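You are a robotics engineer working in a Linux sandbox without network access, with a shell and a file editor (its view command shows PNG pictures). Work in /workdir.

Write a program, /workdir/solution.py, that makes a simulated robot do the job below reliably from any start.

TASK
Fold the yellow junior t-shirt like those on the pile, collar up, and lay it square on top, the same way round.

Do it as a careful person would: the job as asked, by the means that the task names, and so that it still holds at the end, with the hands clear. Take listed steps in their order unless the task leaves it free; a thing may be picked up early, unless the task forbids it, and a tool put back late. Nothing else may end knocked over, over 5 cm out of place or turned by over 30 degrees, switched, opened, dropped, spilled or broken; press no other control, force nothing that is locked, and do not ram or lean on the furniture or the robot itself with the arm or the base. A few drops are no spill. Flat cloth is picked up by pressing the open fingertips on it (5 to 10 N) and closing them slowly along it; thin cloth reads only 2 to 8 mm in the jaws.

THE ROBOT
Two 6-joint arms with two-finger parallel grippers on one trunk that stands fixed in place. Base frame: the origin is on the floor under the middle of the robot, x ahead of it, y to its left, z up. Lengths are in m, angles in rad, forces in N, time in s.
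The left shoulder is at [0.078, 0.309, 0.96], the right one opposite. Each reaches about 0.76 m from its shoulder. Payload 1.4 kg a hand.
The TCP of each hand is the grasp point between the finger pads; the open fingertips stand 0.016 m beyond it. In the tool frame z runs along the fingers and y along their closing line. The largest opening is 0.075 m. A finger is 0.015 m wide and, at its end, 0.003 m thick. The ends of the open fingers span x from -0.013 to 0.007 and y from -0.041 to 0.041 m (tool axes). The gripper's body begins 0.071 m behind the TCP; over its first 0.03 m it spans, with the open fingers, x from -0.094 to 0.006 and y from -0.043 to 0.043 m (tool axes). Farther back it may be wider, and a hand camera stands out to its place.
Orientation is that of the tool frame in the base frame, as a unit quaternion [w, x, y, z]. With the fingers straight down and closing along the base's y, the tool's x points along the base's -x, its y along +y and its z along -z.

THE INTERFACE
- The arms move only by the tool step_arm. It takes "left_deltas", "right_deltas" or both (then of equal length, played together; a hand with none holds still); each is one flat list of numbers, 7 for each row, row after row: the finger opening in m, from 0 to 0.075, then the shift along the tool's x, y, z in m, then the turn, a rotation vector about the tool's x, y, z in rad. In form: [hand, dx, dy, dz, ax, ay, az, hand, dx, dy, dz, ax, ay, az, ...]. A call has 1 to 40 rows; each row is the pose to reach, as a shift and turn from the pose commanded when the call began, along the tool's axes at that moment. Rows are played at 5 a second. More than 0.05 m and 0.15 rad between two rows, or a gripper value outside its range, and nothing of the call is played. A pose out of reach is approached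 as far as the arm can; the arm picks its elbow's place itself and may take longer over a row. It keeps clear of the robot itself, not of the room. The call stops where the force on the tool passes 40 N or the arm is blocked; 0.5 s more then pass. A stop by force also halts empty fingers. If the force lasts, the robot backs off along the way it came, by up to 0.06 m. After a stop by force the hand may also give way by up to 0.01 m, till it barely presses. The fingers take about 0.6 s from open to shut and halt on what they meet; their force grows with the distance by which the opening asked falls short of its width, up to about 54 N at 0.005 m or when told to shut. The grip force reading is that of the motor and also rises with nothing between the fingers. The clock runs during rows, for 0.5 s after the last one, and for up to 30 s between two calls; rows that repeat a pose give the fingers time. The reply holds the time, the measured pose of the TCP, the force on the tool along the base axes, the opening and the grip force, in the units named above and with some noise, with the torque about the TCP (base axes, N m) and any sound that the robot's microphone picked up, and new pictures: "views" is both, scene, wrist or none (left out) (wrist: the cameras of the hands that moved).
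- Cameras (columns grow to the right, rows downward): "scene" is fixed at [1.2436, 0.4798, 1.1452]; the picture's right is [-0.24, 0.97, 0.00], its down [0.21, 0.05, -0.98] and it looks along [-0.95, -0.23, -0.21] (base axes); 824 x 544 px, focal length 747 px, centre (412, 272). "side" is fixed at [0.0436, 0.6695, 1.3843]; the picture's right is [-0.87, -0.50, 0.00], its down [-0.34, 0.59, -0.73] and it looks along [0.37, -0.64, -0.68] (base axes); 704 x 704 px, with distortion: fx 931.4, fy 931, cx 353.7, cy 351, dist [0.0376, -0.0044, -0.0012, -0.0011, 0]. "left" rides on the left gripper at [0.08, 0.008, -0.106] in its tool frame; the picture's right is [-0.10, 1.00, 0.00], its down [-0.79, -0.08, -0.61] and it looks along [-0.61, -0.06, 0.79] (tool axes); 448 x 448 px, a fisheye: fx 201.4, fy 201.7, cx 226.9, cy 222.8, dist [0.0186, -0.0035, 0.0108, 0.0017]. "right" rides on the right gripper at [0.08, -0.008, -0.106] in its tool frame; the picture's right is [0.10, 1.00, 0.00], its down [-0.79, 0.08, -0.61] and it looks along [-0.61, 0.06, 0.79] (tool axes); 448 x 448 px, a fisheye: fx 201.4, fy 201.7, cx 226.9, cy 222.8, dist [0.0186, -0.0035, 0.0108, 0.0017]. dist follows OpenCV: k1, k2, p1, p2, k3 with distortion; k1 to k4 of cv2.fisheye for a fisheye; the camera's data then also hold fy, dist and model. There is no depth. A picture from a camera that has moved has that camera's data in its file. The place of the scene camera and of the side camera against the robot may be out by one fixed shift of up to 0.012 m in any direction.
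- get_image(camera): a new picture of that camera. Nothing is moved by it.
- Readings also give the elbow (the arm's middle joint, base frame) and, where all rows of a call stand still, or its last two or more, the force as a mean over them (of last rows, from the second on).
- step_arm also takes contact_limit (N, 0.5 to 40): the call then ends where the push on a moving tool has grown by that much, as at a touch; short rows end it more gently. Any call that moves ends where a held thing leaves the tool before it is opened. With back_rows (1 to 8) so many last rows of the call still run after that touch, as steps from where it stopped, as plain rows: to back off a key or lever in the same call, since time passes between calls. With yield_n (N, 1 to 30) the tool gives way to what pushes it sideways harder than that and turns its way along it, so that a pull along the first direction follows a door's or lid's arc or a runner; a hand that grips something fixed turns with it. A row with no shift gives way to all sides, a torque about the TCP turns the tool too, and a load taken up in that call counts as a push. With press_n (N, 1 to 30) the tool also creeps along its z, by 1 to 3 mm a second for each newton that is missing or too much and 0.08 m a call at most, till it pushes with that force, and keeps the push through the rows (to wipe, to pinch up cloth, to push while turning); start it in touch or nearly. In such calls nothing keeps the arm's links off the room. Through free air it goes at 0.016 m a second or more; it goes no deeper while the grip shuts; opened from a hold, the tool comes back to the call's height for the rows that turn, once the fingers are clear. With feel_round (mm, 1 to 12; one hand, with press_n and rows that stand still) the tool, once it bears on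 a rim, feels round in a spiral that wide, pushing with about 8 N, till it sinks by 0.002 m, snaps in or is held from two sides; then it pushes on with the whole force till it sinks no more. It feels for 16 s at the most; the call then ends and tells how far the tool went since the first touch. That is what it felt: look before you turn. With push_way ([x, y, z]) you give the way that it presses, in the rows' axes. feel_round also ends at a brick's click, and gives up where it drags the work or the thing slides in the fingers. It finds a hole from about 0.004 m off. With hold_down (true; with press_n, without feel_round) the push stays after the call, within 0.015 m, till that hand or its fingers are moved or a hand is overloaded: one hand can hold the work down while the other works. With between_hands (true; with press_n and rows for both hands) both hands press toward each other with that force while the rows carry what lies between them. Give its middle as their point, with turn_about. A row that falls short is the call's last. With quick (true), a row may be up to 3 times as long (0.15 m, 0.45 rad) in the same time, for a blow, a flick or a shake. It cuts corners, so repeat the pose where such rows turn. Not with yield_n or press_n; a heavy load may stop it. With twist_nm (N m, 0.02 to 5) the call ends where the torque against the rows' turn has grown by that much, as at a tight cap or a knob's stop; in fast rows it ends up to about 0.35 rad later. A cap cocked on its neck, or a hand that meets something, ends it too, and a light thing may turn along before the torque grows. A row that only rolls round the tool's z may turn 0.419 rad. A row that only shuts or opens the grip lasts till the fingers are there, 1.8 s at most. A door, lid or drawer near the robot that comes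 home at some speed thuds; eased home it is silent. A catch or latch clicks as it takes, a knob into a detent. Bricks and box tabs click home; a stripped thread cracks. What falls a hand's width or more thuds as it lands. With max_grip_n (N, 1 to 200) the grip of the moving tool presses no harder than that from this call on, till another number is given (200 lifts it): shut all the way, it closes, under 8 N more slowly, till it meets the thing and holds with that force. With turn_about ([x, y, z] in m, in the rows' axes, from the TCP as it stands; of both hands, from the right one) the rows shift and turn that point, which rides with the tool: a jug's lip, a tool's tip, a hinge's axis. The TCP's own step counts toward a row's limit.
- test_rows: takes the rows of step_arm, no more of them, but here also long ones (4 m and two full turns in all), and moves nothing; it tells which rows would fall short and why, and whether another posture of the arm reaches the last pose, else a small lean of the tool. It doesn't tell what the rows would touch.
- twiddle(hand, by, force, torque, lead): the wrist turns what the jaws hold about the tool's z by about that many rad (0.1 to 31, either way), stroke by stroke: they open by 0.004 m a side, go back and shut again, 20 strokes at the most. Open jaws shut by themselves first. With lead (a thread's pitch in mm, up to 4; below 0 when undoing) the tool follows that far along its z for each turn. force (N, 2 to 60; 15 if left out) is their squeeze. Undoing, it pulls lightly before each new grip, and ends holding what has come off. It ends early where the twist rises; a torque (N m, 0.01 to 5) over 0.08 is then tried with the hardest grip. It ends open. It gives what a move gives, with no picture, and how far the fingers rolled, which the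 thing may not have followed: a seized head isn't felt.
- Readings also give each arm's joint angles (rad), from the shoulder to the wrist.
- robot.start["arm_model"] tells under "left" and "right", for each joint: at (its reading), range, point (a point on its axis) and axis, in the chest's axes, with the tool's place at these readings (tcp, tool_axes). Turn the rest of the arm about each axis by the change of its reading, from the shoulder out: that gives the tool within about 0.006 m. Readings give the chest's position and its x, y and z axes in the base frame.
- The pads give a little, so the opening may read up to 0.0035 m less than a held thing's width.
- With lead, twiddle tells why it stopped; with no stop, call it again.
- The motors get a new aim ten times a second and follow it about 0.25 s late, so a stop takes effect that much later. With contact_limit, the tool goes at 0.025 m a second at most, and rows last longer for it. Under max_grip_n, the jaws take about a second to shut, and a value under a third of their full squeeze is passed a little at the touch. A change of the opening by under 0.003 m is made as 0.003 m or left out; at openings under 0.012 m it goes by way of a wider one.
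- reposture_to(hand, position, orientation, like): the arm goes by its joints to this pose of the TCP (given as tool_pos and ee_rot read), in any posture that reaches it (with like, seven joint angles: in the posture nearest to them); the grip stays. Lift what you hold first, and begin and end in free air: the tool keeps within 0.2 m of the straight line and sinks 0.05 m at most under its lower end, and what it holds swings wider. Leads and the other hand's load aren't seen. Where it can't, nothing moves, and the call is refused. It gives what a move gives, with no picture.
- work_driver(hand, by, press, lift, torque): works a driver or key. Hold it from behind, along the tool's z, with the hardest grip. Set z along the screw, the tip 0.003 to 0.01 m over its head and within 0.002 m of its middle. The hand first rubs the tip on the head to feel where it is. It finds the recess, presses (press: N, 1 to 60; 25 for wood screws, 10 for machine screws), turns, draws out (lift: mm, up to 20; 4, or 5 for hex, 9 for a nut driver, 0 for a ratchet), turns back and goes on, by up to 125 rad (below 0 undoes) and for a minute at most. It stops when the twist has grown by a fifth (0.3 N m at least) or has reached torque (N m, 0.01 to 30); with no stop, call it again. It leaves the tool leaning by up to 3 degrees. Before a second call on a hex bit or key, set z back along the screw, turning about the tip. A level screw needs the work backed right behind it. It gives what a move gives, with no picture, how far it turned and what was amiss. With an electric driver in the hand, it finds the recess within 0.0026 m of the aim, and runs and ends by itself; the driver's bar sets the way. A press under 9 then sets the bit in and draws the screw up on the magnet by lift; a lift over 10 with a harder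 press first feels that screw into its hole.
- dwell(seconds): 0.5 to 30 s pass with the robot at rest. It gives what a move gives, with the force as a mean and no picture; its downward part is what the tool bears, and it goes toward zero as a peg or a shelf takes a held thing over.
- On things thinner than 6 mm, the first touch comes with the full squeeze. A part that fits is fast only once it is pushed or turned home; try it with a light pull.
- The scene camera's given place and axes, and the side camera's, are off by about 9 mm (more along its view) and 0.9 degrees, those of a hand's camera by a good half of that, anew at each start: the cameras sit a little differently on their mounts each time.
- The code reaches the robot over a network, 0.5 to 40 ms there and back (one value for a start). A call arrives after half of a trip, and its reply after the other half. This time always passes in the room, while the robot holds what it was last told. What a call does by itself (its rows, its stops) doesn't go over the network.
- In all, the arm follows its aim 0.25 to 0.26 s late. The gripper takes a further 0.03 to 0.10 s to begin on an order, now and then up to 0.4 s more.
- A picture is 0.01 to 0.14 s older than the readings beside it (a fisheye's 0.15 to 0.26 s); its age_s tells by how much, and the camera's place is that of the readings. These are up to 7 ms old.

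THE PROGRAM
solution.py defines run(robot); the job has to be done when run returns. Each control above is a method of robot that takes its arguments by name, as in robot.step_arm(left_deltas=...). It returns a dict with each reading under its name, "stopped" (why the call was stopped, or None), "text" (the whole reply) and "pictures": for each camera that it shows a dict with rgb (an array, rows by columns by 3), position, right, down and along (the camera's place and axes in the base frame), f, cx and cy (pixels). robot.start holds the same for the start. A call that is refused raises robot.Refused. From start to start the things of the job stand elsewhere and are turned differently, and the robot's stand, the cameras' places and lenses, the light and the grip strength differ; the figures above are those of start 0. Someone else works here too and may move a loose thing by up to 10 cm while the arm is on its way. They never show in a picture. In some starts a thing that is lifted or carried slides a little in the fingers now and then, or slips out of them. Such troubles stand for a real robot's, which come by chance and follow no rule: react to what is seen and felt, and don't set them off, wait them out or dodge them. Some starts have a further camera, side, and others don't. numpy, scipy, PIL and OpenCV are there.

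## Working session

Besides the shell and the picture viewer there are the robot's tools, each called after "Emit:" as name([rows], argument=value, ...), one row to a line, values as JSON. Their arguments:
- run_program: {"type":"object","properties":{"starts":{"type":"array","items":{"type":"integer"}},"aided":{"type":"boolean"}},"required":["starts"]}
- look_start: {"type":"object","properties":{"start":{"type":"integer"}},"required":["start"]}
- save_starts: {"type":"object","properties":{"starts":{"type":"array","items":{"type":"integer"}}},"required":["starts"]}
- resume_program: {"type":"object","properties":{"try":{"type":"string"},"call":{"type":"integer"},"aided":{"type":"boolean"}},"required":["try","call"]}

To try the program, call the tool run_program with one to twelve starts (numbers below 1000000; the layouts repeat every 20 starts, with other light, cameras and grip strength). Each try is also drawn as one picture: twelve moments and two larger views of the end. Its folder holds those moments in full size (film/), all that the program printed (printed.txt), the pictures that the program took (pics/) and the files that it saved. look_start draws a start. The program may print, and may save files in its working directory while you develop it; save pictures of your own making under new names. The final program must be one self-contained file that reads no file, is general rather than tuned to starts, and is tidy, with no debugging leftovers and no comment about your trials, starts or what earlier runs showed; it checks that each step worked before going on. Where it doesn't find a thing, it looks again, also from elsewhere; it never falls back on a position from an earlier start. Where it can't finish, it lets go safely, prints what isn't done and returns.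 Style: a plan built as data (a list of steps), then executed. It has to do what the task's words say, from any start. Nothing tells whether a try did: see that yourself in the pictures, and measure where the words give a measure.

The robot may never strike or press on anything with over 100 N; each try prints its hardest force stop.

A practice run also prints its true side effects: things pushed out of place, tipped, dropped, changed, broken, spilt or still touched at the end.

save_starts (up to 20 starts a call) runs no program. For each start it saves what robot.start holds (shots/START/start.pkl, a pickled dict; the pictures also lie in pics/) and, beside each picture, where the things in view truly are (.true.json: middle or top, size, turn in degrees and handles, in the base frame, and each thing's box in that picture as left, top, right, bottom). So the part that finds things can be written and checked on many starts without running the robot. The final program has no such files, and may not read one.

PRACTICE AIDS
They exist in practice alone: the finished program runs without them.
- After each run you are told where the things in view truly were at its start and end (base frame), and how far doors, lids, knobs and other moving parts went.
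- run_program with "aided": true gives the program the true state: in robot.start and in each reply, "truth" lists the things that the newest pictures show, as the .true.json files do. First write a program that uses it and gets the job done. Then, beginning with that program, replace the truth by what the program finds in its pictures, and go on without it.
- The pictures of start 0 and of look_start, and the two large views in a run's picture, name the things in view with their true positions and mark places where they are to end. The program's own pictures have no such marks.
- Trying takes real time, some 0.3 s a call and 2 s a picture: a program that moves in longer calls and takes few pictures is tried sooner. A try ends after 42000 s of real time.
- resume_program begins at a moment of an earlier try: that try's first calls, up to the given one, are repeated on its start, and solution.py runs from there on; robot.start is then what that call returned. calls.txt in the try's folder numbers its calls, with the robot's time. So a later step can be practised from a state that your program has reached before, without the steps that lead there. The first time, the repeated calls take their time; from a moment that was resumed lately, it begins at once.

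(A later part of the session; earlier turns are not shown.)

```bash
cd /workdir; cat dev/final.py | sed -n 1,520p
```

```text
"""Fold the loose t-shirt like those on the pile and lay it square on top."""
import re
from collections import namedtuple
from contextlib import suppress

import cv2
import numpy as np
from numpy import radians as rad
from scipy import ndimage
from scipy.optimize import least_squares, minimize
from scipy.spatial import ConvexHull
from scipy.spatial.transform import Rotation

HANDS = ("left", "right")
TABLE = 0.738  # height of the table top
TRAVEL = 0.90  # fingertips at this height clear all that lies on the table
PILE_TOP = 0.802
HALF = np.array([0.1145, 0.0945])  # half the pile's length and width
FOLD_LINE = 0.098  # from the shirt's middle to where its side is folded under
PRINT_LEVEL = 0.793  # height of the print on the pile
# The middles of the print's flag and green from the middle of a folded shirt: toward the collar, to the left.
FLAG, GREEN = np.array([0.003, -0.007, 0.0]), np.array([-0.056, 0.0015, 0.0])
UP = np.array([0.0, 0.0, 1.0])

Pose = namedtuple("Pose", "tip frame")
Place = namedtuple("Place", "middle heading")  # on the table; a shirt's heading points to its collar


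class Setback(Exception):
    """A step did not work and has to be done again."""


class Crumpled(Setback):
    """The shirt has to be opened out anew."""


def other(hand):
    return HANDS[hand == "left"]


def unit(angle):
    return np.stack([np.cos(angle), np.sin(angle), np.zeros_like(angle, float)], -1)


def at(point, z):
    return np.array([point[0], point[1], z])


def bearing(vector):
    return np.arctan2(vector[..., 1], vector[..., 0])


def wrap(angle):
    return (angle + np.pi) % (2 * np.pi) - np.pi


def length(vector):
    return np.linalg.norm(vector, axis=-1)


def combinations(*values):
    """Every combination of the values, as one flat array for each."""
    return [grid.ravel() for grid in np.meshgrid(*values, indexing="ij")]


def select(record, index):
    return type(record)(*(field[index] for field in record))


def turn(axis, angle):
    """Rotation matrices about the base axis 0, 1 or 2."""
    angle = np.asarray(angle, float)
    i, j = (axis + 1) % 3, (axis + 2) % 3
    matrix = np.zeros(angle.shape + (3, 3))
    matrix[..., axis, axis] = 1
    matrix[..., i, i] = matrix[..., j, j] = np.cos(angle)
    matrix[..., j, i] = np.sin(angle)
    matrix[..., i, j] = -np.sin(angle)
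    return matrix


def spin(vector):
    """Rotation matrices from rotation vectors."""
    vector = np.asarray(vector, float)
    return Rotation.from_rotvec(vector.reshape(-1, 3)).as_matrix().reshape(vector.shape + (3,))


def rotvec(first, second):
    """The turn from one frame to another, in the axes of the first."""
    return Rotation.from_matrix(np.swapaxes(first, -1, -2) @ second).as_rotvec()


def downward(yaw, tilt=0.0, toward=None):
    """Fingers down, the camera looking along yaw; then the tips swung by tilt toward a heading."""
    toward = yaw if toward is None else toward
    return turn(2, toward) @ turn(1, -tilt) @ turn(2, yaw - toward) @ np.diag([-1.0, 1.0, -1.0])


def abreast(middle, ahead, width, lean=0.0, tilt=0.0):
    """Both hands side by side, cameras outward, the tips leaning together and tilted ahead."""
    swing = spin(-tilt * unit(ahead + np.pi / 2))
    return {hand: Pose(middle + side * width / 2 * unit(ahead + np.pi / 2),
                       swing @ downward(ahead - side * np.pi / 2, lean))
            for hand, side, lean in zip(HANDS, (1, -1), np.broadcast_to(lean, 2))}


# ---------------------------------------------------------------- the arms

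class Arm:
    """Kinematics of one arm. Joints: heading, shoulder, elbow, wrist pitch, wrist yaw, roll."""

    UPPER, FORE, BEND, WRIST, SHOULDER = 0.264, 0.2522, 0.24, 0.0739, 0.02
    TIP = np.array([-0.003, 0.0, 0.016])  # fingertip from the TCP, tool axes
    HAND = np.array([0.0437, 0.0, 0.1665]) + TIP  # fingertip from the wrist
    LOW = np.array([-2.5, -1.5, 0.0, -1.536, -1.536, -2.059])
    HIGH = np.array([2.5, 2.059, 3.054, 1.536, 1.536, 2.059])
    STIFFNESS = np.array([46.0, 70.0, 65.0, 20.0, 10.0, 4.0])
    # How far friction keeps each joint behind its aim, at least and for the weight it bears; how far it sags.
    FRICTION, FRICTION_BY_WEIGHT, SAG = np.array([[4.8, 2, 9, 8.5, 8, 8], [0, 9.5, 0, 0, 0, 0], [0, 2, 2, 1, 0, 0]]) / 1000
    # Outermost points of the hand from the fingertip: camera, rail ends, motor.
    CORNERS = np.array([[0.086, 0, -0.138], [-0.037, 0.065, -0.116], [-0.037, -0.065, -0.116],
                        [-0.087, 0, -0.116]])
    # The arm as balls: link, centre in the link's axes, radius.
    BALLS = np.array([
        (0, 0, 0, .12, .04), (0, 0, 0, .2, .046), (0, 0, 0, .273, .062),
        (1, -.035, 0, .06, .062), (1, -.032, 0, .121, .04), (1, 0, 0, .186, .036),
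        (2, 0, 0, .013, .048), (2, 0, 0, .083, .036), (2, -.069, 0, .076, .034),
        (3, -.047, 0, -.14, .034), (3, -.05, .03, -.095, .028), (3, -.05, -.03, -.095, .028),
        (3, -.085, 0, -.095, .02), (3, .085, 0, -.13, .018), (3, -.02, 0, -.05, .022),
        (3, 0, 0, -.01, .01)])
    # Errors found by calibration: joint zeros, sag under weight, camera turn, camera shift, base shift.
    USUAL = np.r_[np.zeros(6), rad([0, 0.25, -1.3, 0.6, 0.5, 0]), np.zeros(9)]
    SPREAD = np.r_[[0.04] * 6, rad([0.01, 0.1, 0.4, 0.3, 0.5, 0.3]), [0.007] * 3, [0.004] * 3, [0.01] * 3]

    def __init__(self, hand):
        self.nominal_base = np.array([0.06, 0.3 if hand == "left" else -0.3, 0.96])
        self.errors = self.USUAL.copy()
        self.parked = self.solve(self.base * [1, 1.4, 1] + [0.3, 0, 0], downward(0))[0]

    @property
    def base(self):
        return self.nominal_base + self.errors[18:]

    def links(self, q):
        """Origin and frame of upper arm, forearm, wrist and hand (the last at the fingertip)."""
        heading = turn(2, q[..., 0])
        upper = heading @ turn(1, q[..., 1])
        fore = upper @ turn(1, q[..., 2] - self.BEND)
        wrist = upper @ turn(1, q[..., 2] + q[..., 3])
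        tool = wrist @ turn(0, -q[..., 4]) @ turn(2, q[..., 5])
        shoulder = self.base + self.SHOULDER * heading[..., 0]
        elbow = shoulder + self.UPPER * upper[..., 2]
        hinge = elbow + self.FORE * fore[..., 2]
        tip = hinge + self.WRIST * wrist[..., 2] + tool @ self.HAND
        return [Pose(shoulder, upper), Pose(elbow, fore), Pose(hinge, wrist), Pose(tip, tool)]

    def pose(self, q):
        return self.links(q)[3]

    def solve(self, tip, frame):
        """Joints for a pose, and the arm's length that is left to spare."""
        wrist = tip - frame @ self.HAND - self.base
        heading = np.arctan2(wrist[..., 1], wrist[..., 0])
        local = turn(2, -heading) @ frame
        pitch = np.arctan2(local[..., 0, 2], local[..., 2, 2]) % (2 * np.pi)
        local = turn(1, -pitch) @ local
        yaw = np.arcsin(np.clip(local[..., 1, 2], -1, 1))
        roll = np.arctan2(-local[..., 0, 1], local[..., 0, 0])
        out = np.hypot(wrist[..., 0], wrist[..., 1]) - self.SHOULDER - self.WRIST * np.sin(pitch)
        up = wrist[..., 2] - self.WRIST * np.cos(pitch)
        span = np.hypot(out, up)
        bend = np.arccos(np.clip((span ** 2 - self.UPPER ** 2 - self.FORE ** 2)
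                                 / (2 * self.UPPER * self.FORE), -1, 1))
        shoulder = np.arctan2(out, up) - np.arctan2(self.FORE * np.sin(bend),
                                                    self.UPPER + self.FORE * np.cos(bend))
        elbow = bend + self.BEND
        q = np.stack([heading, shoulder, elbow, pitch - shoulder - elbow, yaw, roll], -1)
        return q, self.UPPER + self.FORE - span

    def freedom(self, q, spare, tip, frame):
        """How far a posture is from joint limits, full stretch and the robot's own beam."""
        read = q - self.errors[:6]
        limits = (np.minimum(read - self.LOW, self.HIGH - read) * [1, 1, 1, 1, 1, 2]).min(-1)
        points = tip[..., None, :] + np.vstack([self.CORNERS, np.zeros(3)]) @ np.swapaxes(frame, -1, -2)
        beam = np.maximum(points[..., 0] - 0.185, abs(points[..., 1]) - 0.53).min(-1)
        wrist = (tip - frame @ self.HAND - [0.205, np.inf, 0.89]).max(-1)
        return np.minimum(limits, 8 * np.minimum(spare, np.minimum(beam, wrist)))

    def postures(self, tip, frame):
        """Joints, frames and freedom for poses, the roll being given up where it runs out."""
        roll = self.solve(tip, frame)[0][..., 5] - self.errors[5]
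        frame = frame @ turn(2, np.clip(roll, -2, 2) - roll)
        q, spare = self.solve(tip, frame)
        return q, frame, self.freedom(q, spare, np.broadcast_to(tip, q.shape[:-1] + (3,)), frame)

    def balls(self, q):
        """The balls' centres where the robot itself takes them to be."""
        links = self.links(q - self.errors[:6])
        return np.stack([links[int(b[0])].tip + links[int(b[0])].frame @ b[1:4] for b in self.BALLS], -2) - self.errors[18:]

    def axes(self, q):
        """A point on each joint's axis, and its direction."""
        upper, fore, wrist, hand = self.links(q)
        centre = wrist.tip + self.WRIST * wrist.frame[..., 2]
        across = upper.frame[..., 1]
        return (np.stack([self.base + 0 * centre, upper.tip, fore.tip, wrist.tip, centre, centre], -2),
                np.stack([UP + 0 * centre, across, across, across, -wrist.frame[..., 0],
                          hand.frame[..., 2]], -2))

    def torques(self, q, point, force):
        points, directions = self.axes(q)
        return (np.cross(point[..., None, :] - points, force) * directions).sum(-1)

    def weight(self, q):
        """The torque of the arm's weight in each joint, as a share of its usual size."""
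        points = self.axes(q)[0]
        hand = points[..., 4, :] + self.pose(q).frame @ [0.005, 0, 0.05]
        masses = [(points[..., 1:3, :].mean(-2), 1.4, 2), (points[..., 2:4, :].mean(-2), 1.0, 3),
                  (points[..., 4, :], 0.8, 4), (hand, 0.7, 6)]
        total = sum(self.torques(q, centre, -9.8 * mass * UP) * (np.arange(6) < borne_by)
                    for centre, mass, borne_by in masses)
        return total / [1, 8, 5, 1, 0.5, 0.5]

    def misreading(self, q):
        """True joint angles less those that the motors read."""
        return self.errors[:6] + self.errors[6:12] * self.weight(q)

    def as_read(self, q):
        return q - self.misreading(q - self.misreading(q))

    def pressing(self, q, force):
        """The aim under which the soft arm stays at q and pushes with that force."""
        return q + self.torques(q, self.pose(q).tip, force[..., None, :]) / self.STIFFNESS

    def trailing(self, path):
        """By how much the joints stay short of their aim along a path, from its second posture on."""
        senses = np.tanh(np.diff(path, axis=0) / (0.3 * length(np.diff(self.pose(path).tip, axis=0))[:, None] + 1e-6))
        return np.vstack([np.zeros(6), (self.FRICTION + self.FRICTION_BY_WEIGHT * self.weight(path[1:])) * senses - self.SAG])


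def gap(left, right):
    """Clearance between two arms given as balls."""
    radii = Arm.BALLS[:, 4]
    distance = np.linalg.norm(left[..., :, None, :] - right[..., None, :, :], axis=-1)
    return (distance - radii[:, None] - radii).min((-1, -2))


class Motion:
    """Moves the arms. Poses are true ones; what the motors are told is corrected for their errors."""

    LEANS = rad(np.array([(out, side) for out in np.arange(-40, 105, 4) for side in np.arange(-32, 33, 8)]))
    GAP = 0.028  # kept between the arms
    CLEAR = 0.003  # kept between a pushing fingertip and the table
    ASTRAY = 0.09  # a hand that ends farther than this from its aim has not followed it

    def __init__(self, robot):
        self.robot = robot
        self.reply = robot.start
        self.arms = {hand: Arm(hand) for hand in HANDS}
        self.aim = {hand: self.reading(hand) for hand in HANDS}
        self.jaws = {hand: min(0.075, self.opening(hand)) for hand in HANDS}

    def reading(self, hand):
        w, x, y, z = self.reply[hand + "_ee_rot"]
        frame = Rotation.from_quat([x, y, z, w]).as_matrix()
        arm = self.arms[hand]
        return arm.solve(self.reply[hand + "_tool_pos"] + frame @ Arm.TIP + arm.errors[18:], frame)[0]

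    def opening(self, hand):
        return self.reply[hand + "_opening"]

    def aimed(self, hand):
        return self.aim[hand] + self.arms[hand].misreading(self.aim[hand])

    def reached(self, hand):
        q = self.reading(hand)
        return q + self.arms[hand].misreading(q)

    def pose(self, hand):
        return self.arms[hand].pose(self.aimed(hand))

    def tip(self, hand):
        return self.arms[hand].pose(self.reached(hand)).tip

    def lag(self, hand):
        return self.tip(hand) - self.pose(hand).tip

    def height(self, hand):
        return self.tip(hand)[2]

    def play(self, rows, jaws=None, views="none", tries=3, **options):
        """Send rows of joint angles; jaws is one opening, or one for each row."""
        count = len(next(iter(rows.values())))
        deltas, ends = {}, {}
        for hand, q in rows.items():
            arm = self.arms[hand]
            aims = np.clip(arm.as_read(np.asarray(q)[:40]), Arm.LOW + 0.01, Arm.HIGH - 0.01)
            openings = np.broadcast_to(self.jaws[hand] if jaws is None else jaws, count)[:40]
            start, poses = arm.pose(self.aim[hand]), arm.pose(aims)
            shift = (poses.tip - start.tip - (poses.frame - start.frame) @ Arm.TIP) @ start.frame
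            deltas[hand + "_deltas"] = np.column_stack([openings, shift, rotvec(start.frame, poses.frame)]).ravel().tolist()
            ends[hand] = aims[-1], float(openings[-1])
        self.reply = self.robot.step_arm(views=views if count <= 40 else "none", **deltas, **options)
        stopped, short = self.reply["stopped"], re.search(r"out of reach.*?row (\d+)", self.reply["text"])
        for hand, (aim, opening) in ends.items():
            self.aim[hand], self.jaws[hand] = aim, opening
        astray = max(length(self.lag(hand)) for hand in rows) > self.ASTRAY
        if stopped or short or astray:
            for hand in rows:
                self.aim_anew(hand)
            if stopped or not (short and tries):
                raise Setback(f"a move ended early ({stopped or 'the hand fell short'})")
        if short or count > 40:
            first, lead = (min(int(short[1]), count - 1), 3) if short else (40, 1)
            rest = {hand: [*np.linspace(self.aimed(hand), q[first], lead + 1)[1:], *q[first + 1:]] for hand, q in rows.items()}
            if np.ndim(jaws):
                jaws = [jaws[first]] * lead + list(jaws[first + 1:])
            self.play(rest, jaws, views, tries - bool(short), **options)

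    def aim_anew(self, hand):
        """Take up the aim from where the hand is, and tell the robot so."""
        self.aim[hand] = self.reading(hand)
        position, orientation, like = (np.asarray(self.reply[f"{hand}_{name}"]).tolist()
                                       for name in ("tool_pos", "ee_rot", "joint angles"))
        with suppress(self.robot.Refused):
            self.reply = self.robot.reposture_to(hand=hand, position=position, orientation=orientation, like=like)

    def follow(self, paths, speed, hold=0, **options):
        """Play closely spaced joint paths at a steady pace."""
        pace = 1e-6
        for hand, q in paths.items():
            tip, frame = self.arms[hand].pose(q)
            shifts = np.linalg.norm(np.diff(tip - frame @ Arm.TIP, axis=0), axis=1)
            turns = np.linalg.norm(rotvec(frame[:-1], frame[1:]), axis=1)
            pace = np.maximum(pace, np.maximum(shifts / (speed / 5), turns / 0.13))
        clock = np.r_[0, np.cumsum(pace)]
        count = int(np.ceil(clock[-1]))
        times = np.arange(1, count + hold + 1) / count * clock[-1]
        self.play({hand: np.column_stack([np.interp(times, clock, joint) for joint in q.T])
                   for hand, q in paths.items()}, **options)

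    def options(self, hand, pose, level, before=None, line=np.zeros(3)):
        """Postures that lean away from a pose, with the cost of each; turning a line that the hand holds costs extra."""
        arm = self.arms[hand]
        heading = bearing(pose.tip - arm.base)
        leans = self.LEANS @ [unit(heading - np.pi / 2), unit(heading)]
        q, frame, freedom = arm.postures(pose.tip, spin(leans) @ pose.frame)
        lowest = pose.tip[2] + (frame[:, 2] @ Arm.CORNERS.T).min(-1)
        fault = 40 * np.maximum(0, 0.1 - freedom) + 150 * np.maximum(0, TABLE + 0.025 - lowest)
        cost = self.LEANS ** 2 @ [1, 1.5] + level * frame[:, 2, 1] ** 2 + length(frame @ (line @ pose.frame) - line) ** 2 + fault
        if before is not None:
            cost = cost + 0.3 * ((q - before) ** 2).sum(-1)
        return q, cost

    def parking(self):
        """The one posture of each hand that is out of the way."""
        return {hand: (arm.parked[None], np.zeros(1)) for hand, arm in self.arms.items()}

    def pick(self, options):
        """The cheapest of the hands' postures that keep the arms apart, and their cost."""
        best = []
        for hand in HANDS:
            q, cost = options.get(hand, (self.aimed(hand)[None], np.zeros(1)))
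            order = np.argsort(cost)[:60]
            best.append((q[order], cost[order]))
        for count in (1, 12, 60):
            left, right = (self.arms[hand].balls(q[:count]) for hand, (q, _) in zip(HANDS, best))
            tight = np.maximum(0, self.GAP - gap(left[:, None], right[None]))
            if not tight.all():
                break
        total = best[0][1][:count, None] + best[1][1][None, :count] + 150 * tight
        picks = np.unravel_index(total.argmin(), total.shape)
        return {hand: q[i] for hand, (q, _), i in zip(HANDS, best, picks) if hand in options}, total.min()

    def choose(self, poses, level=0.0, before=None, straight=False):
        """Joints as near to the poses as reach and room allow, and their cost; straight spares the line between the hands."""
        line = 1.5 * unit(bearing(poses["left"].tip - poses["right"].tip)) if straight else np.zeros(3)
        return self.pick({hand: self.options(hand, pose, level, before and before[hand], line)
                          for hand, pose in poses.items()})

    def carry(self, waypoints, speed=0.15, exact=False, **options):
        """Move the fingertips along straight lines through waypoints, each a pose for each hand."""
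        last = {hand: self.pose(hand) for hand in waypoints[0]}
        chosen = [{hand: self.aimed(hand) for hand in last}]
        for goal in waypoints:
            shifts = {hand: goal[hand].tip - last[hand].tip for hand in last}
            turns = {hand: rotvec(last[hand].frame, goal[hand].frame) for hand in last}
            count = int(max(length(shifts[hand]) / 0.03 + length(turns[hand]) / 0.25 for hand in last)) + 1
            for share in np.arange(1, count + 1) / count:
                poses = {hand: Pose(tip + share * shifts[hand], frame @ spin(share * turns[hand]))
                         for hand, (tip, frame) in last.items()}
                chosen.append(self.choose(poses, before=chosen[-1], straight=exact)[0])
            last = goal
        paths = {hand: np.array([q[hand] for q in chosen]) for hand in last}
        self.follow({hand: q + exact * self.arms[hand].trailing(q) for hand, q in paths.items()}, speed, **options)

    def sweep(self, hand, poses, forces, speed, steer=0.0):
        """Move a fingertip exactly from pose to pose, making up for friction, for the forces it exerts,
        and for that share of its drift."""
        arm, start, before, drift = self.arms[hand], self.reached(hand), np.zeros(3), np.zeros(3)
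        for tip, frame, force in zip(*poses, forces):
            end = arm.solve(tip - drift, frame)[0]
            q = arm.solve(np.linspace(arm.pose(start).tip, tip - drift, 9), arm.pose(np.linspace(start, end, 9)).frame)[0]
            aims = arm.pressing(q, np.linspace(before, force, 9)) + arm.trailing(q)
            self.follow({hand: np.vstack([self.aimed(hand), aims[1:]])}, speed)
            start, before, drift = end, force, np.clip(drift + steer * (self.tip(hand) - tip), -0.012, 0.012)

    def sink(self, hand):
        """Lower a hand in small steps till it stands on the table; gives the height read there."""
        for step in range(7):
            before, (tip, frame) = self.height(hand), self.pose(hand)
            self.play({hand: [self.arms[hand].solve(tip - 0.006 * UP, frame)[0]]})
            if step and before - self.height(hand) < 0.003 and before < TABLE + 0.02:
                break
        return self.height(hand)

    def push(self, hand, poses, forces):
        """Feel for the table, then go through these poses and forces, just clear of it."""
        self.jaws[hand] = 0.002
        self.hover({hand: select(poses, 0)})
        tip, frame = select(poses, [0, 0])
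        self.sweep(hand, Pose(tip + np.outer([0.05, 0.013], UP), frame), np.zeros((2, 3)), 0.08)
        level = self.sink(hand) - tip[0, 2]
        poses = Pose(poses.tip + (self.CLEAR + (level if -0.008 < level < 0.016 else 0)) * UP, poses.frame)
        self.sweep(hand, poses, forces, 0.06, 0.7)
        self.rise([hand])

    def drag(self, hand, spot, way, distance, force, jaws=0.002):
        """Press the fingertips on what lies at a pose, and draw them along in short steps, ever harder till they move."""
        self.jaws[hand] = jaws
        self.hover({hand: spot})
        self.touch({hand: spot})
        arm, start, gone, pull = self.arms[hand], self.tip(hand), -0.01, 0.0
        while gone < distance - 0.008 and pull < 17:
            aim = arm.pressing(arm.solve(start + (gone + 0.01) * way, spot.frame)[0], pull * way - force * UP)
            self.follow({hand: np.array([self.aimed(hand), aim])}, 0.08)
            before, gone = gone, (self.tip(hand) - start) @ way
            pull += gone - before < 0.006
        self.ease([hand])
        self.rise([hand])

    def ease(self, hands, **options):
        """Stop pressing, and stay where the fingertips are."""
        self.follow({hand: np.array([self.aimed(hand), self.reached(hand)]) for hand in hands}, 0.1, **options)

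    def shift(self, shifts, speed=0.15, **options):
        """Move hands by a vector each, without turning them."""
        poses = {hand: self.pose(hand) for hand in shifts}
        self.carry([{hand: Pose(tip + shifts[hand], frame) for hand, (tip, frame) in poses.items()}],
                   speed, **options)

    def glide(self, joints, **options):
        """Go through free air by the joints, on a route that keeps the arms apart and off the work."""
        start = {hand: self.aimed(hand) for hand in HANDS}
        goal = {**start, **joints}
        parked = {hand: arm.parked for hand, arm in self.arms.items()}
        detours = [[], [{**start, "left": goal["left"]}], [{**start, "right": goal["right"]}],
                   [{**start, "left": parked["left"]}, {**goal, "left": parked["left"]}],
                   [{**start, "right": parked["right"]}, {**goal, "right": parked["right"]}], [parked]]
        routes = []
        for detour in detours:
            stops = [start, *detour, goal]
            paths = {hand: np.vstack([np.linspace(a[hand], b[hand], 30) for a, b in zip(stops, stops[1:])])
                     for hand in HANDS}
            routes.append((self.hazard(paths), len(routes), paths))
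            if routes[-1][0] < 0.002:
                break
        paths = min(routes)[2]
        self.follow({hand: q for hand, q in paths.items() if hand in joints or np.ptp(q, axis=0).any()},
                    0.22, **options)

    def hazard(self, paths):
        """By how much a route comes too near the other arm, the robot's beam or the work."""
        def worse(values, enough):
            return max(0, min(enough, values[0], values[-1]) - values.min())

        total = worse(gap(*(self.arms[hand].balls(paths[hand]) for hand in HANDS)), self.GAP)
        for hand, q in paths.items():
            tip, frame = self.arms[hand].pose(q)
            total += worse(tip[:, 2], TRAVEL - 0.03) + worse(self.arms[hand].freedom(q, 1, tip, frame), 0.05)
        return total

    def hover(self, spots):
        """Go to above these poses; a hand with none goes out of the way."""
        options = self.parking()
        for hand, (tip, frame) in spots.items():
            options[hand] = self.options(hand, Pose(at(tip, max(TRAVEL - 0.01, tip[2] + 0.05)), frame), 0)
        self.glide(self.pick(options)[0])

    def rise(self, hands):
        self.shift({hand: max(0.02, TRAVEL - self.pose(hand).tip[2]) * UP for hand in hands}, 0.12)

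    def touch(self, spots):
        """Lower the fingertips till they meet what lies at these poses; gives how they trailed in the air."""
        self.carry([{hand: Pose(tip + 0.03 * UP, frame) for hand, (tip, frame) in spots.items()}], 0.12, hold=1)
        lags = {hand: self.lag(hand) for hand in spots}
        free = dict(spots)
        for height in np.arange(0.002, -0.035, -0.008):
            self.follow({hand: np.array([self.aimed(hand), self.arms[hand].solve(tip - lags[hand] + height * UP, frame)[0]])
                         for hand, (tip, frame) in free.items()}, 0.06)
            free = {hand: spot for hand, spot in free.items() if (self.lag(hand) - lags[hand])[2] < 0.004}
            if not free:
                return lags
        raise Setback("the fingertips met nothing")

    def levelled(self, spots, pile):
        """Poses near these, clear of the pile, in which both fingertips of each hand are on one level, and their cost."""
        options, twists = self.parking(), rad([0, -20, 20, -40, 40])
        for hand, (tip, frame) in spots.items():
            q, costs = zip(*(self.options(hand, Pose(tip, turn(2, twist) @ frame), 12) for twist in twists))
            q, costs = np.concatenate(q), (costs + 1.5 * twists[:, None] ** 2).ravel()
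            frames = self.arms[hand].pose(q).frame
            overhang = frames[..., 2] @ frame[:, 0]  # the fingers' wide backs would catch cloth
            corners = tip + Arm.CORNERS @ frames.transpose(0, 2, 1)
            bump = np.minimum(pile.depth(corners) + 0.04, PILE_TOP + 0.035 - corners[..., 2]).max(1)
            options[hand] = q, costs + 5 * np.maximum(0, overhang - 0.35) + 150 * np.maximum(0, bump)
        joints, cost = self.pick(options)
        return {hand: self.arms[hand].pose(joints[hand]) for hand in spots}, cost

    def pinch(self, spots, jaws, force=8.0):
```

```bash
cd /workdir; sed -n 440,460p src/b_arm.py; cat src/f_site.py; cat src/h_plan.py
```

```text
                        for hand, arm in self.arms.items()), key=lambda choice: choice[1])
        self.jaws.update(dict.fromkeys(spots, 0.03))
        self.hover(spots)
        self.carry([spots], 0.06, hold=5)
        self.log('    pat', [(h, self.height(h) - PILE_TOP) for h in spots])  # DEV
        self.rise(spots)

    def tension(self):
        """By how much the cloth between the hands holds them back."""
        across = self.pose("left").tip - self.pose("right").tip
        return (self.lag("right") - self.lag("left")) @ across / length(across)

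    def let_go(self, hands, jaws=0.03):
        """Open the fingers, draw them back out of the cloth and rise."""
        self.play({hand: [self.aimed(hand)] * 3 for hand in hands}, jaws)
        self.shift({hand: -0.05 * self.pose(hand).frame[:, 2] for hand in hands}, 0.1)
        self.rise(hands)
# ---------------------------------------------------------------- where the shirt is laid

# A way of laying down what hangs from both hands, which stand abreast, from a place on that level. The room that it
# takes is given as half widths at distances ahead; the cloth needs the table from so far ahead, and is next taken so far ahead.
Laying = namedtuple("Laying", "width lean level path distances half_widths borne grip", defaults=[None] * 4)
# A stop on its path. Distance ahead, height and the fingers' forward tilt are for both hands, or for the left and the right.
Stop = namedtuple("Stop", "ahead height tilt aside", defaults=(0, 0))

BY_SLEEVES = Laying(0.42, 10, TABLE, [(-0.04, 0.44), (-0.08, 0.34), (0.19, 0.07), (0.23, 0.035)],
                    (0, 0.3), (0.2, 0.2), -0.02, 0.02)
BY_HEM = Laying(0.31, 10, TABLE, [(0.25, 0.47), (0.4, 0.44), (0.38, 0.38), (0.03, 0.05), (0, 0.02)],
                (0, 0.4), (0.22, 0.22), 0.08, 0.19)
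IN_HALF = Laying(0.28, 10, TABLE, [(0.12, 0.3), (0.175, 0.26), (0.145, 0.205), (0.1, 0.168), (0, 0.135, 10),
                                   (-0.085, 0.045, 20), (-0.11, 0.02, 22)], (-0.155, 0.05, 0.14), (0.18, 0.22, 0.11))
DRAWN_ON = 0.014  # how far from the table's edge a fold is drawn that was laid over it
BY_SIDE = Laying(0.16, (28, 23), TABLE, [(-0.09, 0.05), (-0.02, 0.2), (0.02, 0.39)])
ON_PILE = Laying(0.169, (28, 22), PILE_TOP, [
    (-0.05, 0.345, 45, 0.005), (-0.05, (0.275, 0.265), 45, 0.005), (-0.011, (0.225, 0.218), 50, 0.005),
    ((0.071, 0.081), (0.195, 0.192), 50, 0.005), ((0.133, 0.181), (0.166, 0.172), 50, 0.005),
    ((0.095, 0.12), 0.135, 50, 0.003), ((0.037, 0.042), 0.1, 52), (-0.025, 0.07, 55), (-0.066, 0.035, 55)])


def waypoints(laying, place):
    path = []
    for stop in (Stop(*entry) for entry in laying.path):
        path.append({})
        for hand, ahead, height, tilt in zip(HANDS, *(np.broadcast_to(value, 2) for value in stop[:3])):
            middle = at(place.middle, laying.level) + turn(2, place.heading) @ [ahead, stop.aside, height]
            path[-1][hand] = abreast(middle, place.heading, laying.width, rad(laying.lean), rad(tilt))[hand]
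    return path


def crosswise(place):
    """The same place, facing the shirt's right side."""
    return Place(place.middle, place.heading - np.pi / 2)


def side_grip(place):
    """The hands on the left fold line of the shirt folded in half."""
    return abreast(at(place.middle + FOLD_LINE * unit(place.heading + np.pi / 2), TABLE), place.heading - np.pi / 2,
                   0.152, rad([28, 26]))


def strain(motion, path, grip=None):
    """How hard it is for the arms to go along a path and to pinch with given poses."""
    costs = np.array([motion.choose(poses)[1] for poses in path])
    total = 0.04 * costs.sum() + np.maximum(0, costs - 3.2).sum() + costs[-1]
    if grip:
        joints, cost = motion.choose(grip, level=12)
        twists = [motion.arms[hand].pose(q).frame[:, 1] @ grip[hand].frame[:, 0] for hand, q in joints.items()]
        total += 2 * cost + 30 * np.square(twists).sum()
    return total


def places(xs, ys, headings):
    x, y, heading = combinations(xs, ys, rad(headings))
    return Place(np.column_stack([x, y, 0 * x]), heading)


def overlap(laying, site, pile, margin=0.02):
    """How far the room that a laying takes at a site reaches into the pile's; either may be many places."""
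    ahead, aside, _ = np.moveaxis((pile_points(pile) - site.middle[..., None, :]) @ turn(2, site.heading), -1, 0)
    inside = np.min([ahead - laying.distances[0], laying.distances[-1] - ahead,
                     np.interp(ahead, laying.distances, laying.half_widths) - abs(aside)], 0)
    return np.maximum(0, inside.max(-1) + margin)


def clear_of(pile, laying, site):
    """The site, moved ahead as far as the pile's true place calls for."""
    sites = Place(site.middle + np.outer(np.arange(0, 0.061, 0.01), unit(site.heading)), np.full(7, site.heading))
    return select(sites, overlap(laying, sites, pile).argmin())


def cheapest(choices, costs, further):
    """The choice whose cost, with its further cost, is the least, and that sum."""
    total, best = np.inf, 0
    for i in np.argsort(costs):
        if costs[i] < total:
            total, best = min((total, best), (costs[i] + further(select(choices, i)), i))
    return select(choices, best), total


def spreading_site(motion, table, piles, laying):
    """Where the shirt's near end is best laid, and the cost of that."""
    sites = places(np.arange(0.28, 0.56, 0.03), np.arange(-0.2, 0.33, 0.04), np.arange(-15, 61, 15))
    costs = 30 * np.maximum(0, -table.depth(rectangle(sites, laying.borne, laying.grip + 0.15, 0.19)).min(1))
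    costs += sum(40 * overlap(laying, sites, pile) for pile in piles)
    costs += 3 * abs(sites.middle[:, 0] + laying.grip - 0.36) + 4 * (sites.middle[:, 1] - 0.08) ** 2 + 0.6 * sites.heading ** 2

    def effort(site):
        path = waypoints(laying, site)
        return strain(motion, [path[1], path[-1]],
                      abreast(at(site.middle + laying.grip * unit(site.heading), TABLE), site.heading, 0.28, rad(10)))

    return cheapest(sites, costs, effort)


def unborne(table, site):
    """How far the shirt folded in half, but for its sides, lies out over the table's edge."""
    return np.maximum(0, -table.depth(rectangle(site, -0.118, 0, FOLD_LINE)).min(-1))


def folding_sites(motion, table, way_out, way_back):
    """Places for the shirt folded in half and for the pile beside it, where both arms work best."""
    halves = places(np.arange(0.41, 0.59, 0.025), np.arange(-0.08, 0.26, 0.02), [45, 55, 65, 75])
    overhang = np.maximum(0, -table.depth(rectangle(halves, -0.1, 0.2, 0.14)).min(1))
    shifts = unborne(table, halves) + DRAWN_ON * (unborne(table, halves) > 0)
    drawn = halves._replace(middle=halves.middle + shifts[:, None] * unit(halves.heading))
    half_costs = 30 * overhang + 60 * shifts + 7 * (halves.heading - rad(52)) ** 2
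    half_costs[(overhang > 0.04) | (shifts > 0.05)] = np.inf
    for i in np.nonzero(np.isfinite(half_costs))[0]:
        site = select(halves, i)
        path = waypoints(IN_HALF._replace(width=0.315), site)[:1] + [waypoints(IN_HALF, site)[k] for k in (1, -1)]
        half_costs[i] += strain(motion, path, side_grip(select(drawn, i)))
    piles = places([0.385, *np.arange(0.4, 0.62, 0.03)], np.arange(-0.36, 0.37, 0.02), [50, 60, 70, 80, 90, 100])
    pile_costs = (way_out.or_dragged(piles) + way_back.remaining(piles)) / 2 + 3 * (piles.middle[:, 1] > 0)
    pile_costs[table.depth(piles.middle) < 0.09] = np.inf
    pile_costs += [(half_costs + 80 * overlap(IN_HALF, drawn, pile)).min() for pile in map(Place._make, zip(*piles))]

    def effort(pile):
        middle, heading = crosswise(pile)
        path = waypoints(ON_PILE, Place(middle + turn(2, heading) @ [0.006, -0.016, 0], heading))  # with reach to spare
        return sum(motion.choose(path[k], straight=True)[1] for k in (0, 4, -1))

    pile, _ = cheapest(piles, pile_costs, effort)
    return select(halves, (half_costs + 80 * overlap(IN_HALF, drawn, pile)).argmin()), pile


def waiting_site(motion, table, way_out, half_site, pile_site):
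    """Where the pile has to wait while the shirt is spread; None if it leaves room enough where it is."""
    def cramped(pile):
        return spreading_site(motion, table, [pile], BY_SLEEVES)[1] + spreading_site(motion, table, [pile, pile_site], BY_HEM)[1] > 5

    if not cramped(way_out.goal):
        return None
    if not cramped(pile_site):
        return pile_site
    piles = places(np.arange(0.36, 0.7, 0.02), np.arange(-0.66, 0.67, 0.02), np.arange(-30, 181, 15))
    overshot = piles._replace(middle=piles.middle + 0.02 * unit(bearing(piles.middle)))
    costs = way_out.or_dragged(piles) + Pusher(motion.arms, table, pile_site, Pusher.BARE).remaining(overshot)
    costs += 40 * overlap(IN_HALF, half_site, piles)
    for laying in (BY_SLEEVES, BY_HEM):
        costs += 40 * overlap(laying, spreading_site(motion, table, [], laying)[0], piles, 0.05)
    return select(piles, costs.argmin())
# ---------------------------------------------------------------- the plan

Step = namedtuple("Step", "name action tries")
PLAN = [
    Step("find the pile and the loose shirt", Job.survey, 3),
    Step("make room to spread the shirt", Job.room_to_spread, 3),
    Step("open the shirt out", Job.open_out, 4),
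    Step("spread the shirt flat", Job.spread, 4),
    Step("make room to fold it", Job.room_to_fold, 3),
    Step("fold the shirt in half", Job.fold_in_half, 4),
    Step("have all of it on the table", Job.draw_onto_table, 2),
    Step("have the pile where both hands reach it", Job.fetch_pile, 3),
    Step("fold its sides under and lay it on the pile", Job.fold_onto_pile, 4),
    Step("pat the folded shirt even", Job.pat_down, 2),
    Step("slide the pile back to its place", Job.return_pile, 3),
]
ANEW, TIDY_UP = 1, len(PLAN) - 1  # the steps to go on with when the shirt is crumpled, and when a step is given up


def run(robot):
    job = Job(robot)
    execute(job)  # DEV


def execute(job, number=0):  # DEV
    robot = job.motion.robot  # DEV
    failures, undone = dict.fromkeys(PLAN, 0), []
    number = 0
    while number < len(PLAN):
        step = PLAN[number]
        job.failures = failures[step]
        job.log('>>', step.action.__name__)
        try:
            step.action(job)
            number += 1
        except (Setback, robot.Refused) as setback:
            print(f"Could not {step.name}: {setback}")
            job.log('>> SETBACK', repr(setback))
            job.hook('setback')
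            failures[step] += 1
            if failures[step] == step.tries:
                undone += PLAN[number:max(TIDY_UP, number + 1)]
                number = max(TIDY_UP, number + 1)
            elif isinstance(setback, Crumpled):
                number = ANEW
            try:
                job.free_hands()
            except (Setback, robot.Refused) as trouble:
                print(f"Could not lay the shirt down: {trouble}")
    print("Not done: " + "; ".join(step.name for step in undone) if undone else "The shirt lies folded on the pile.")
```

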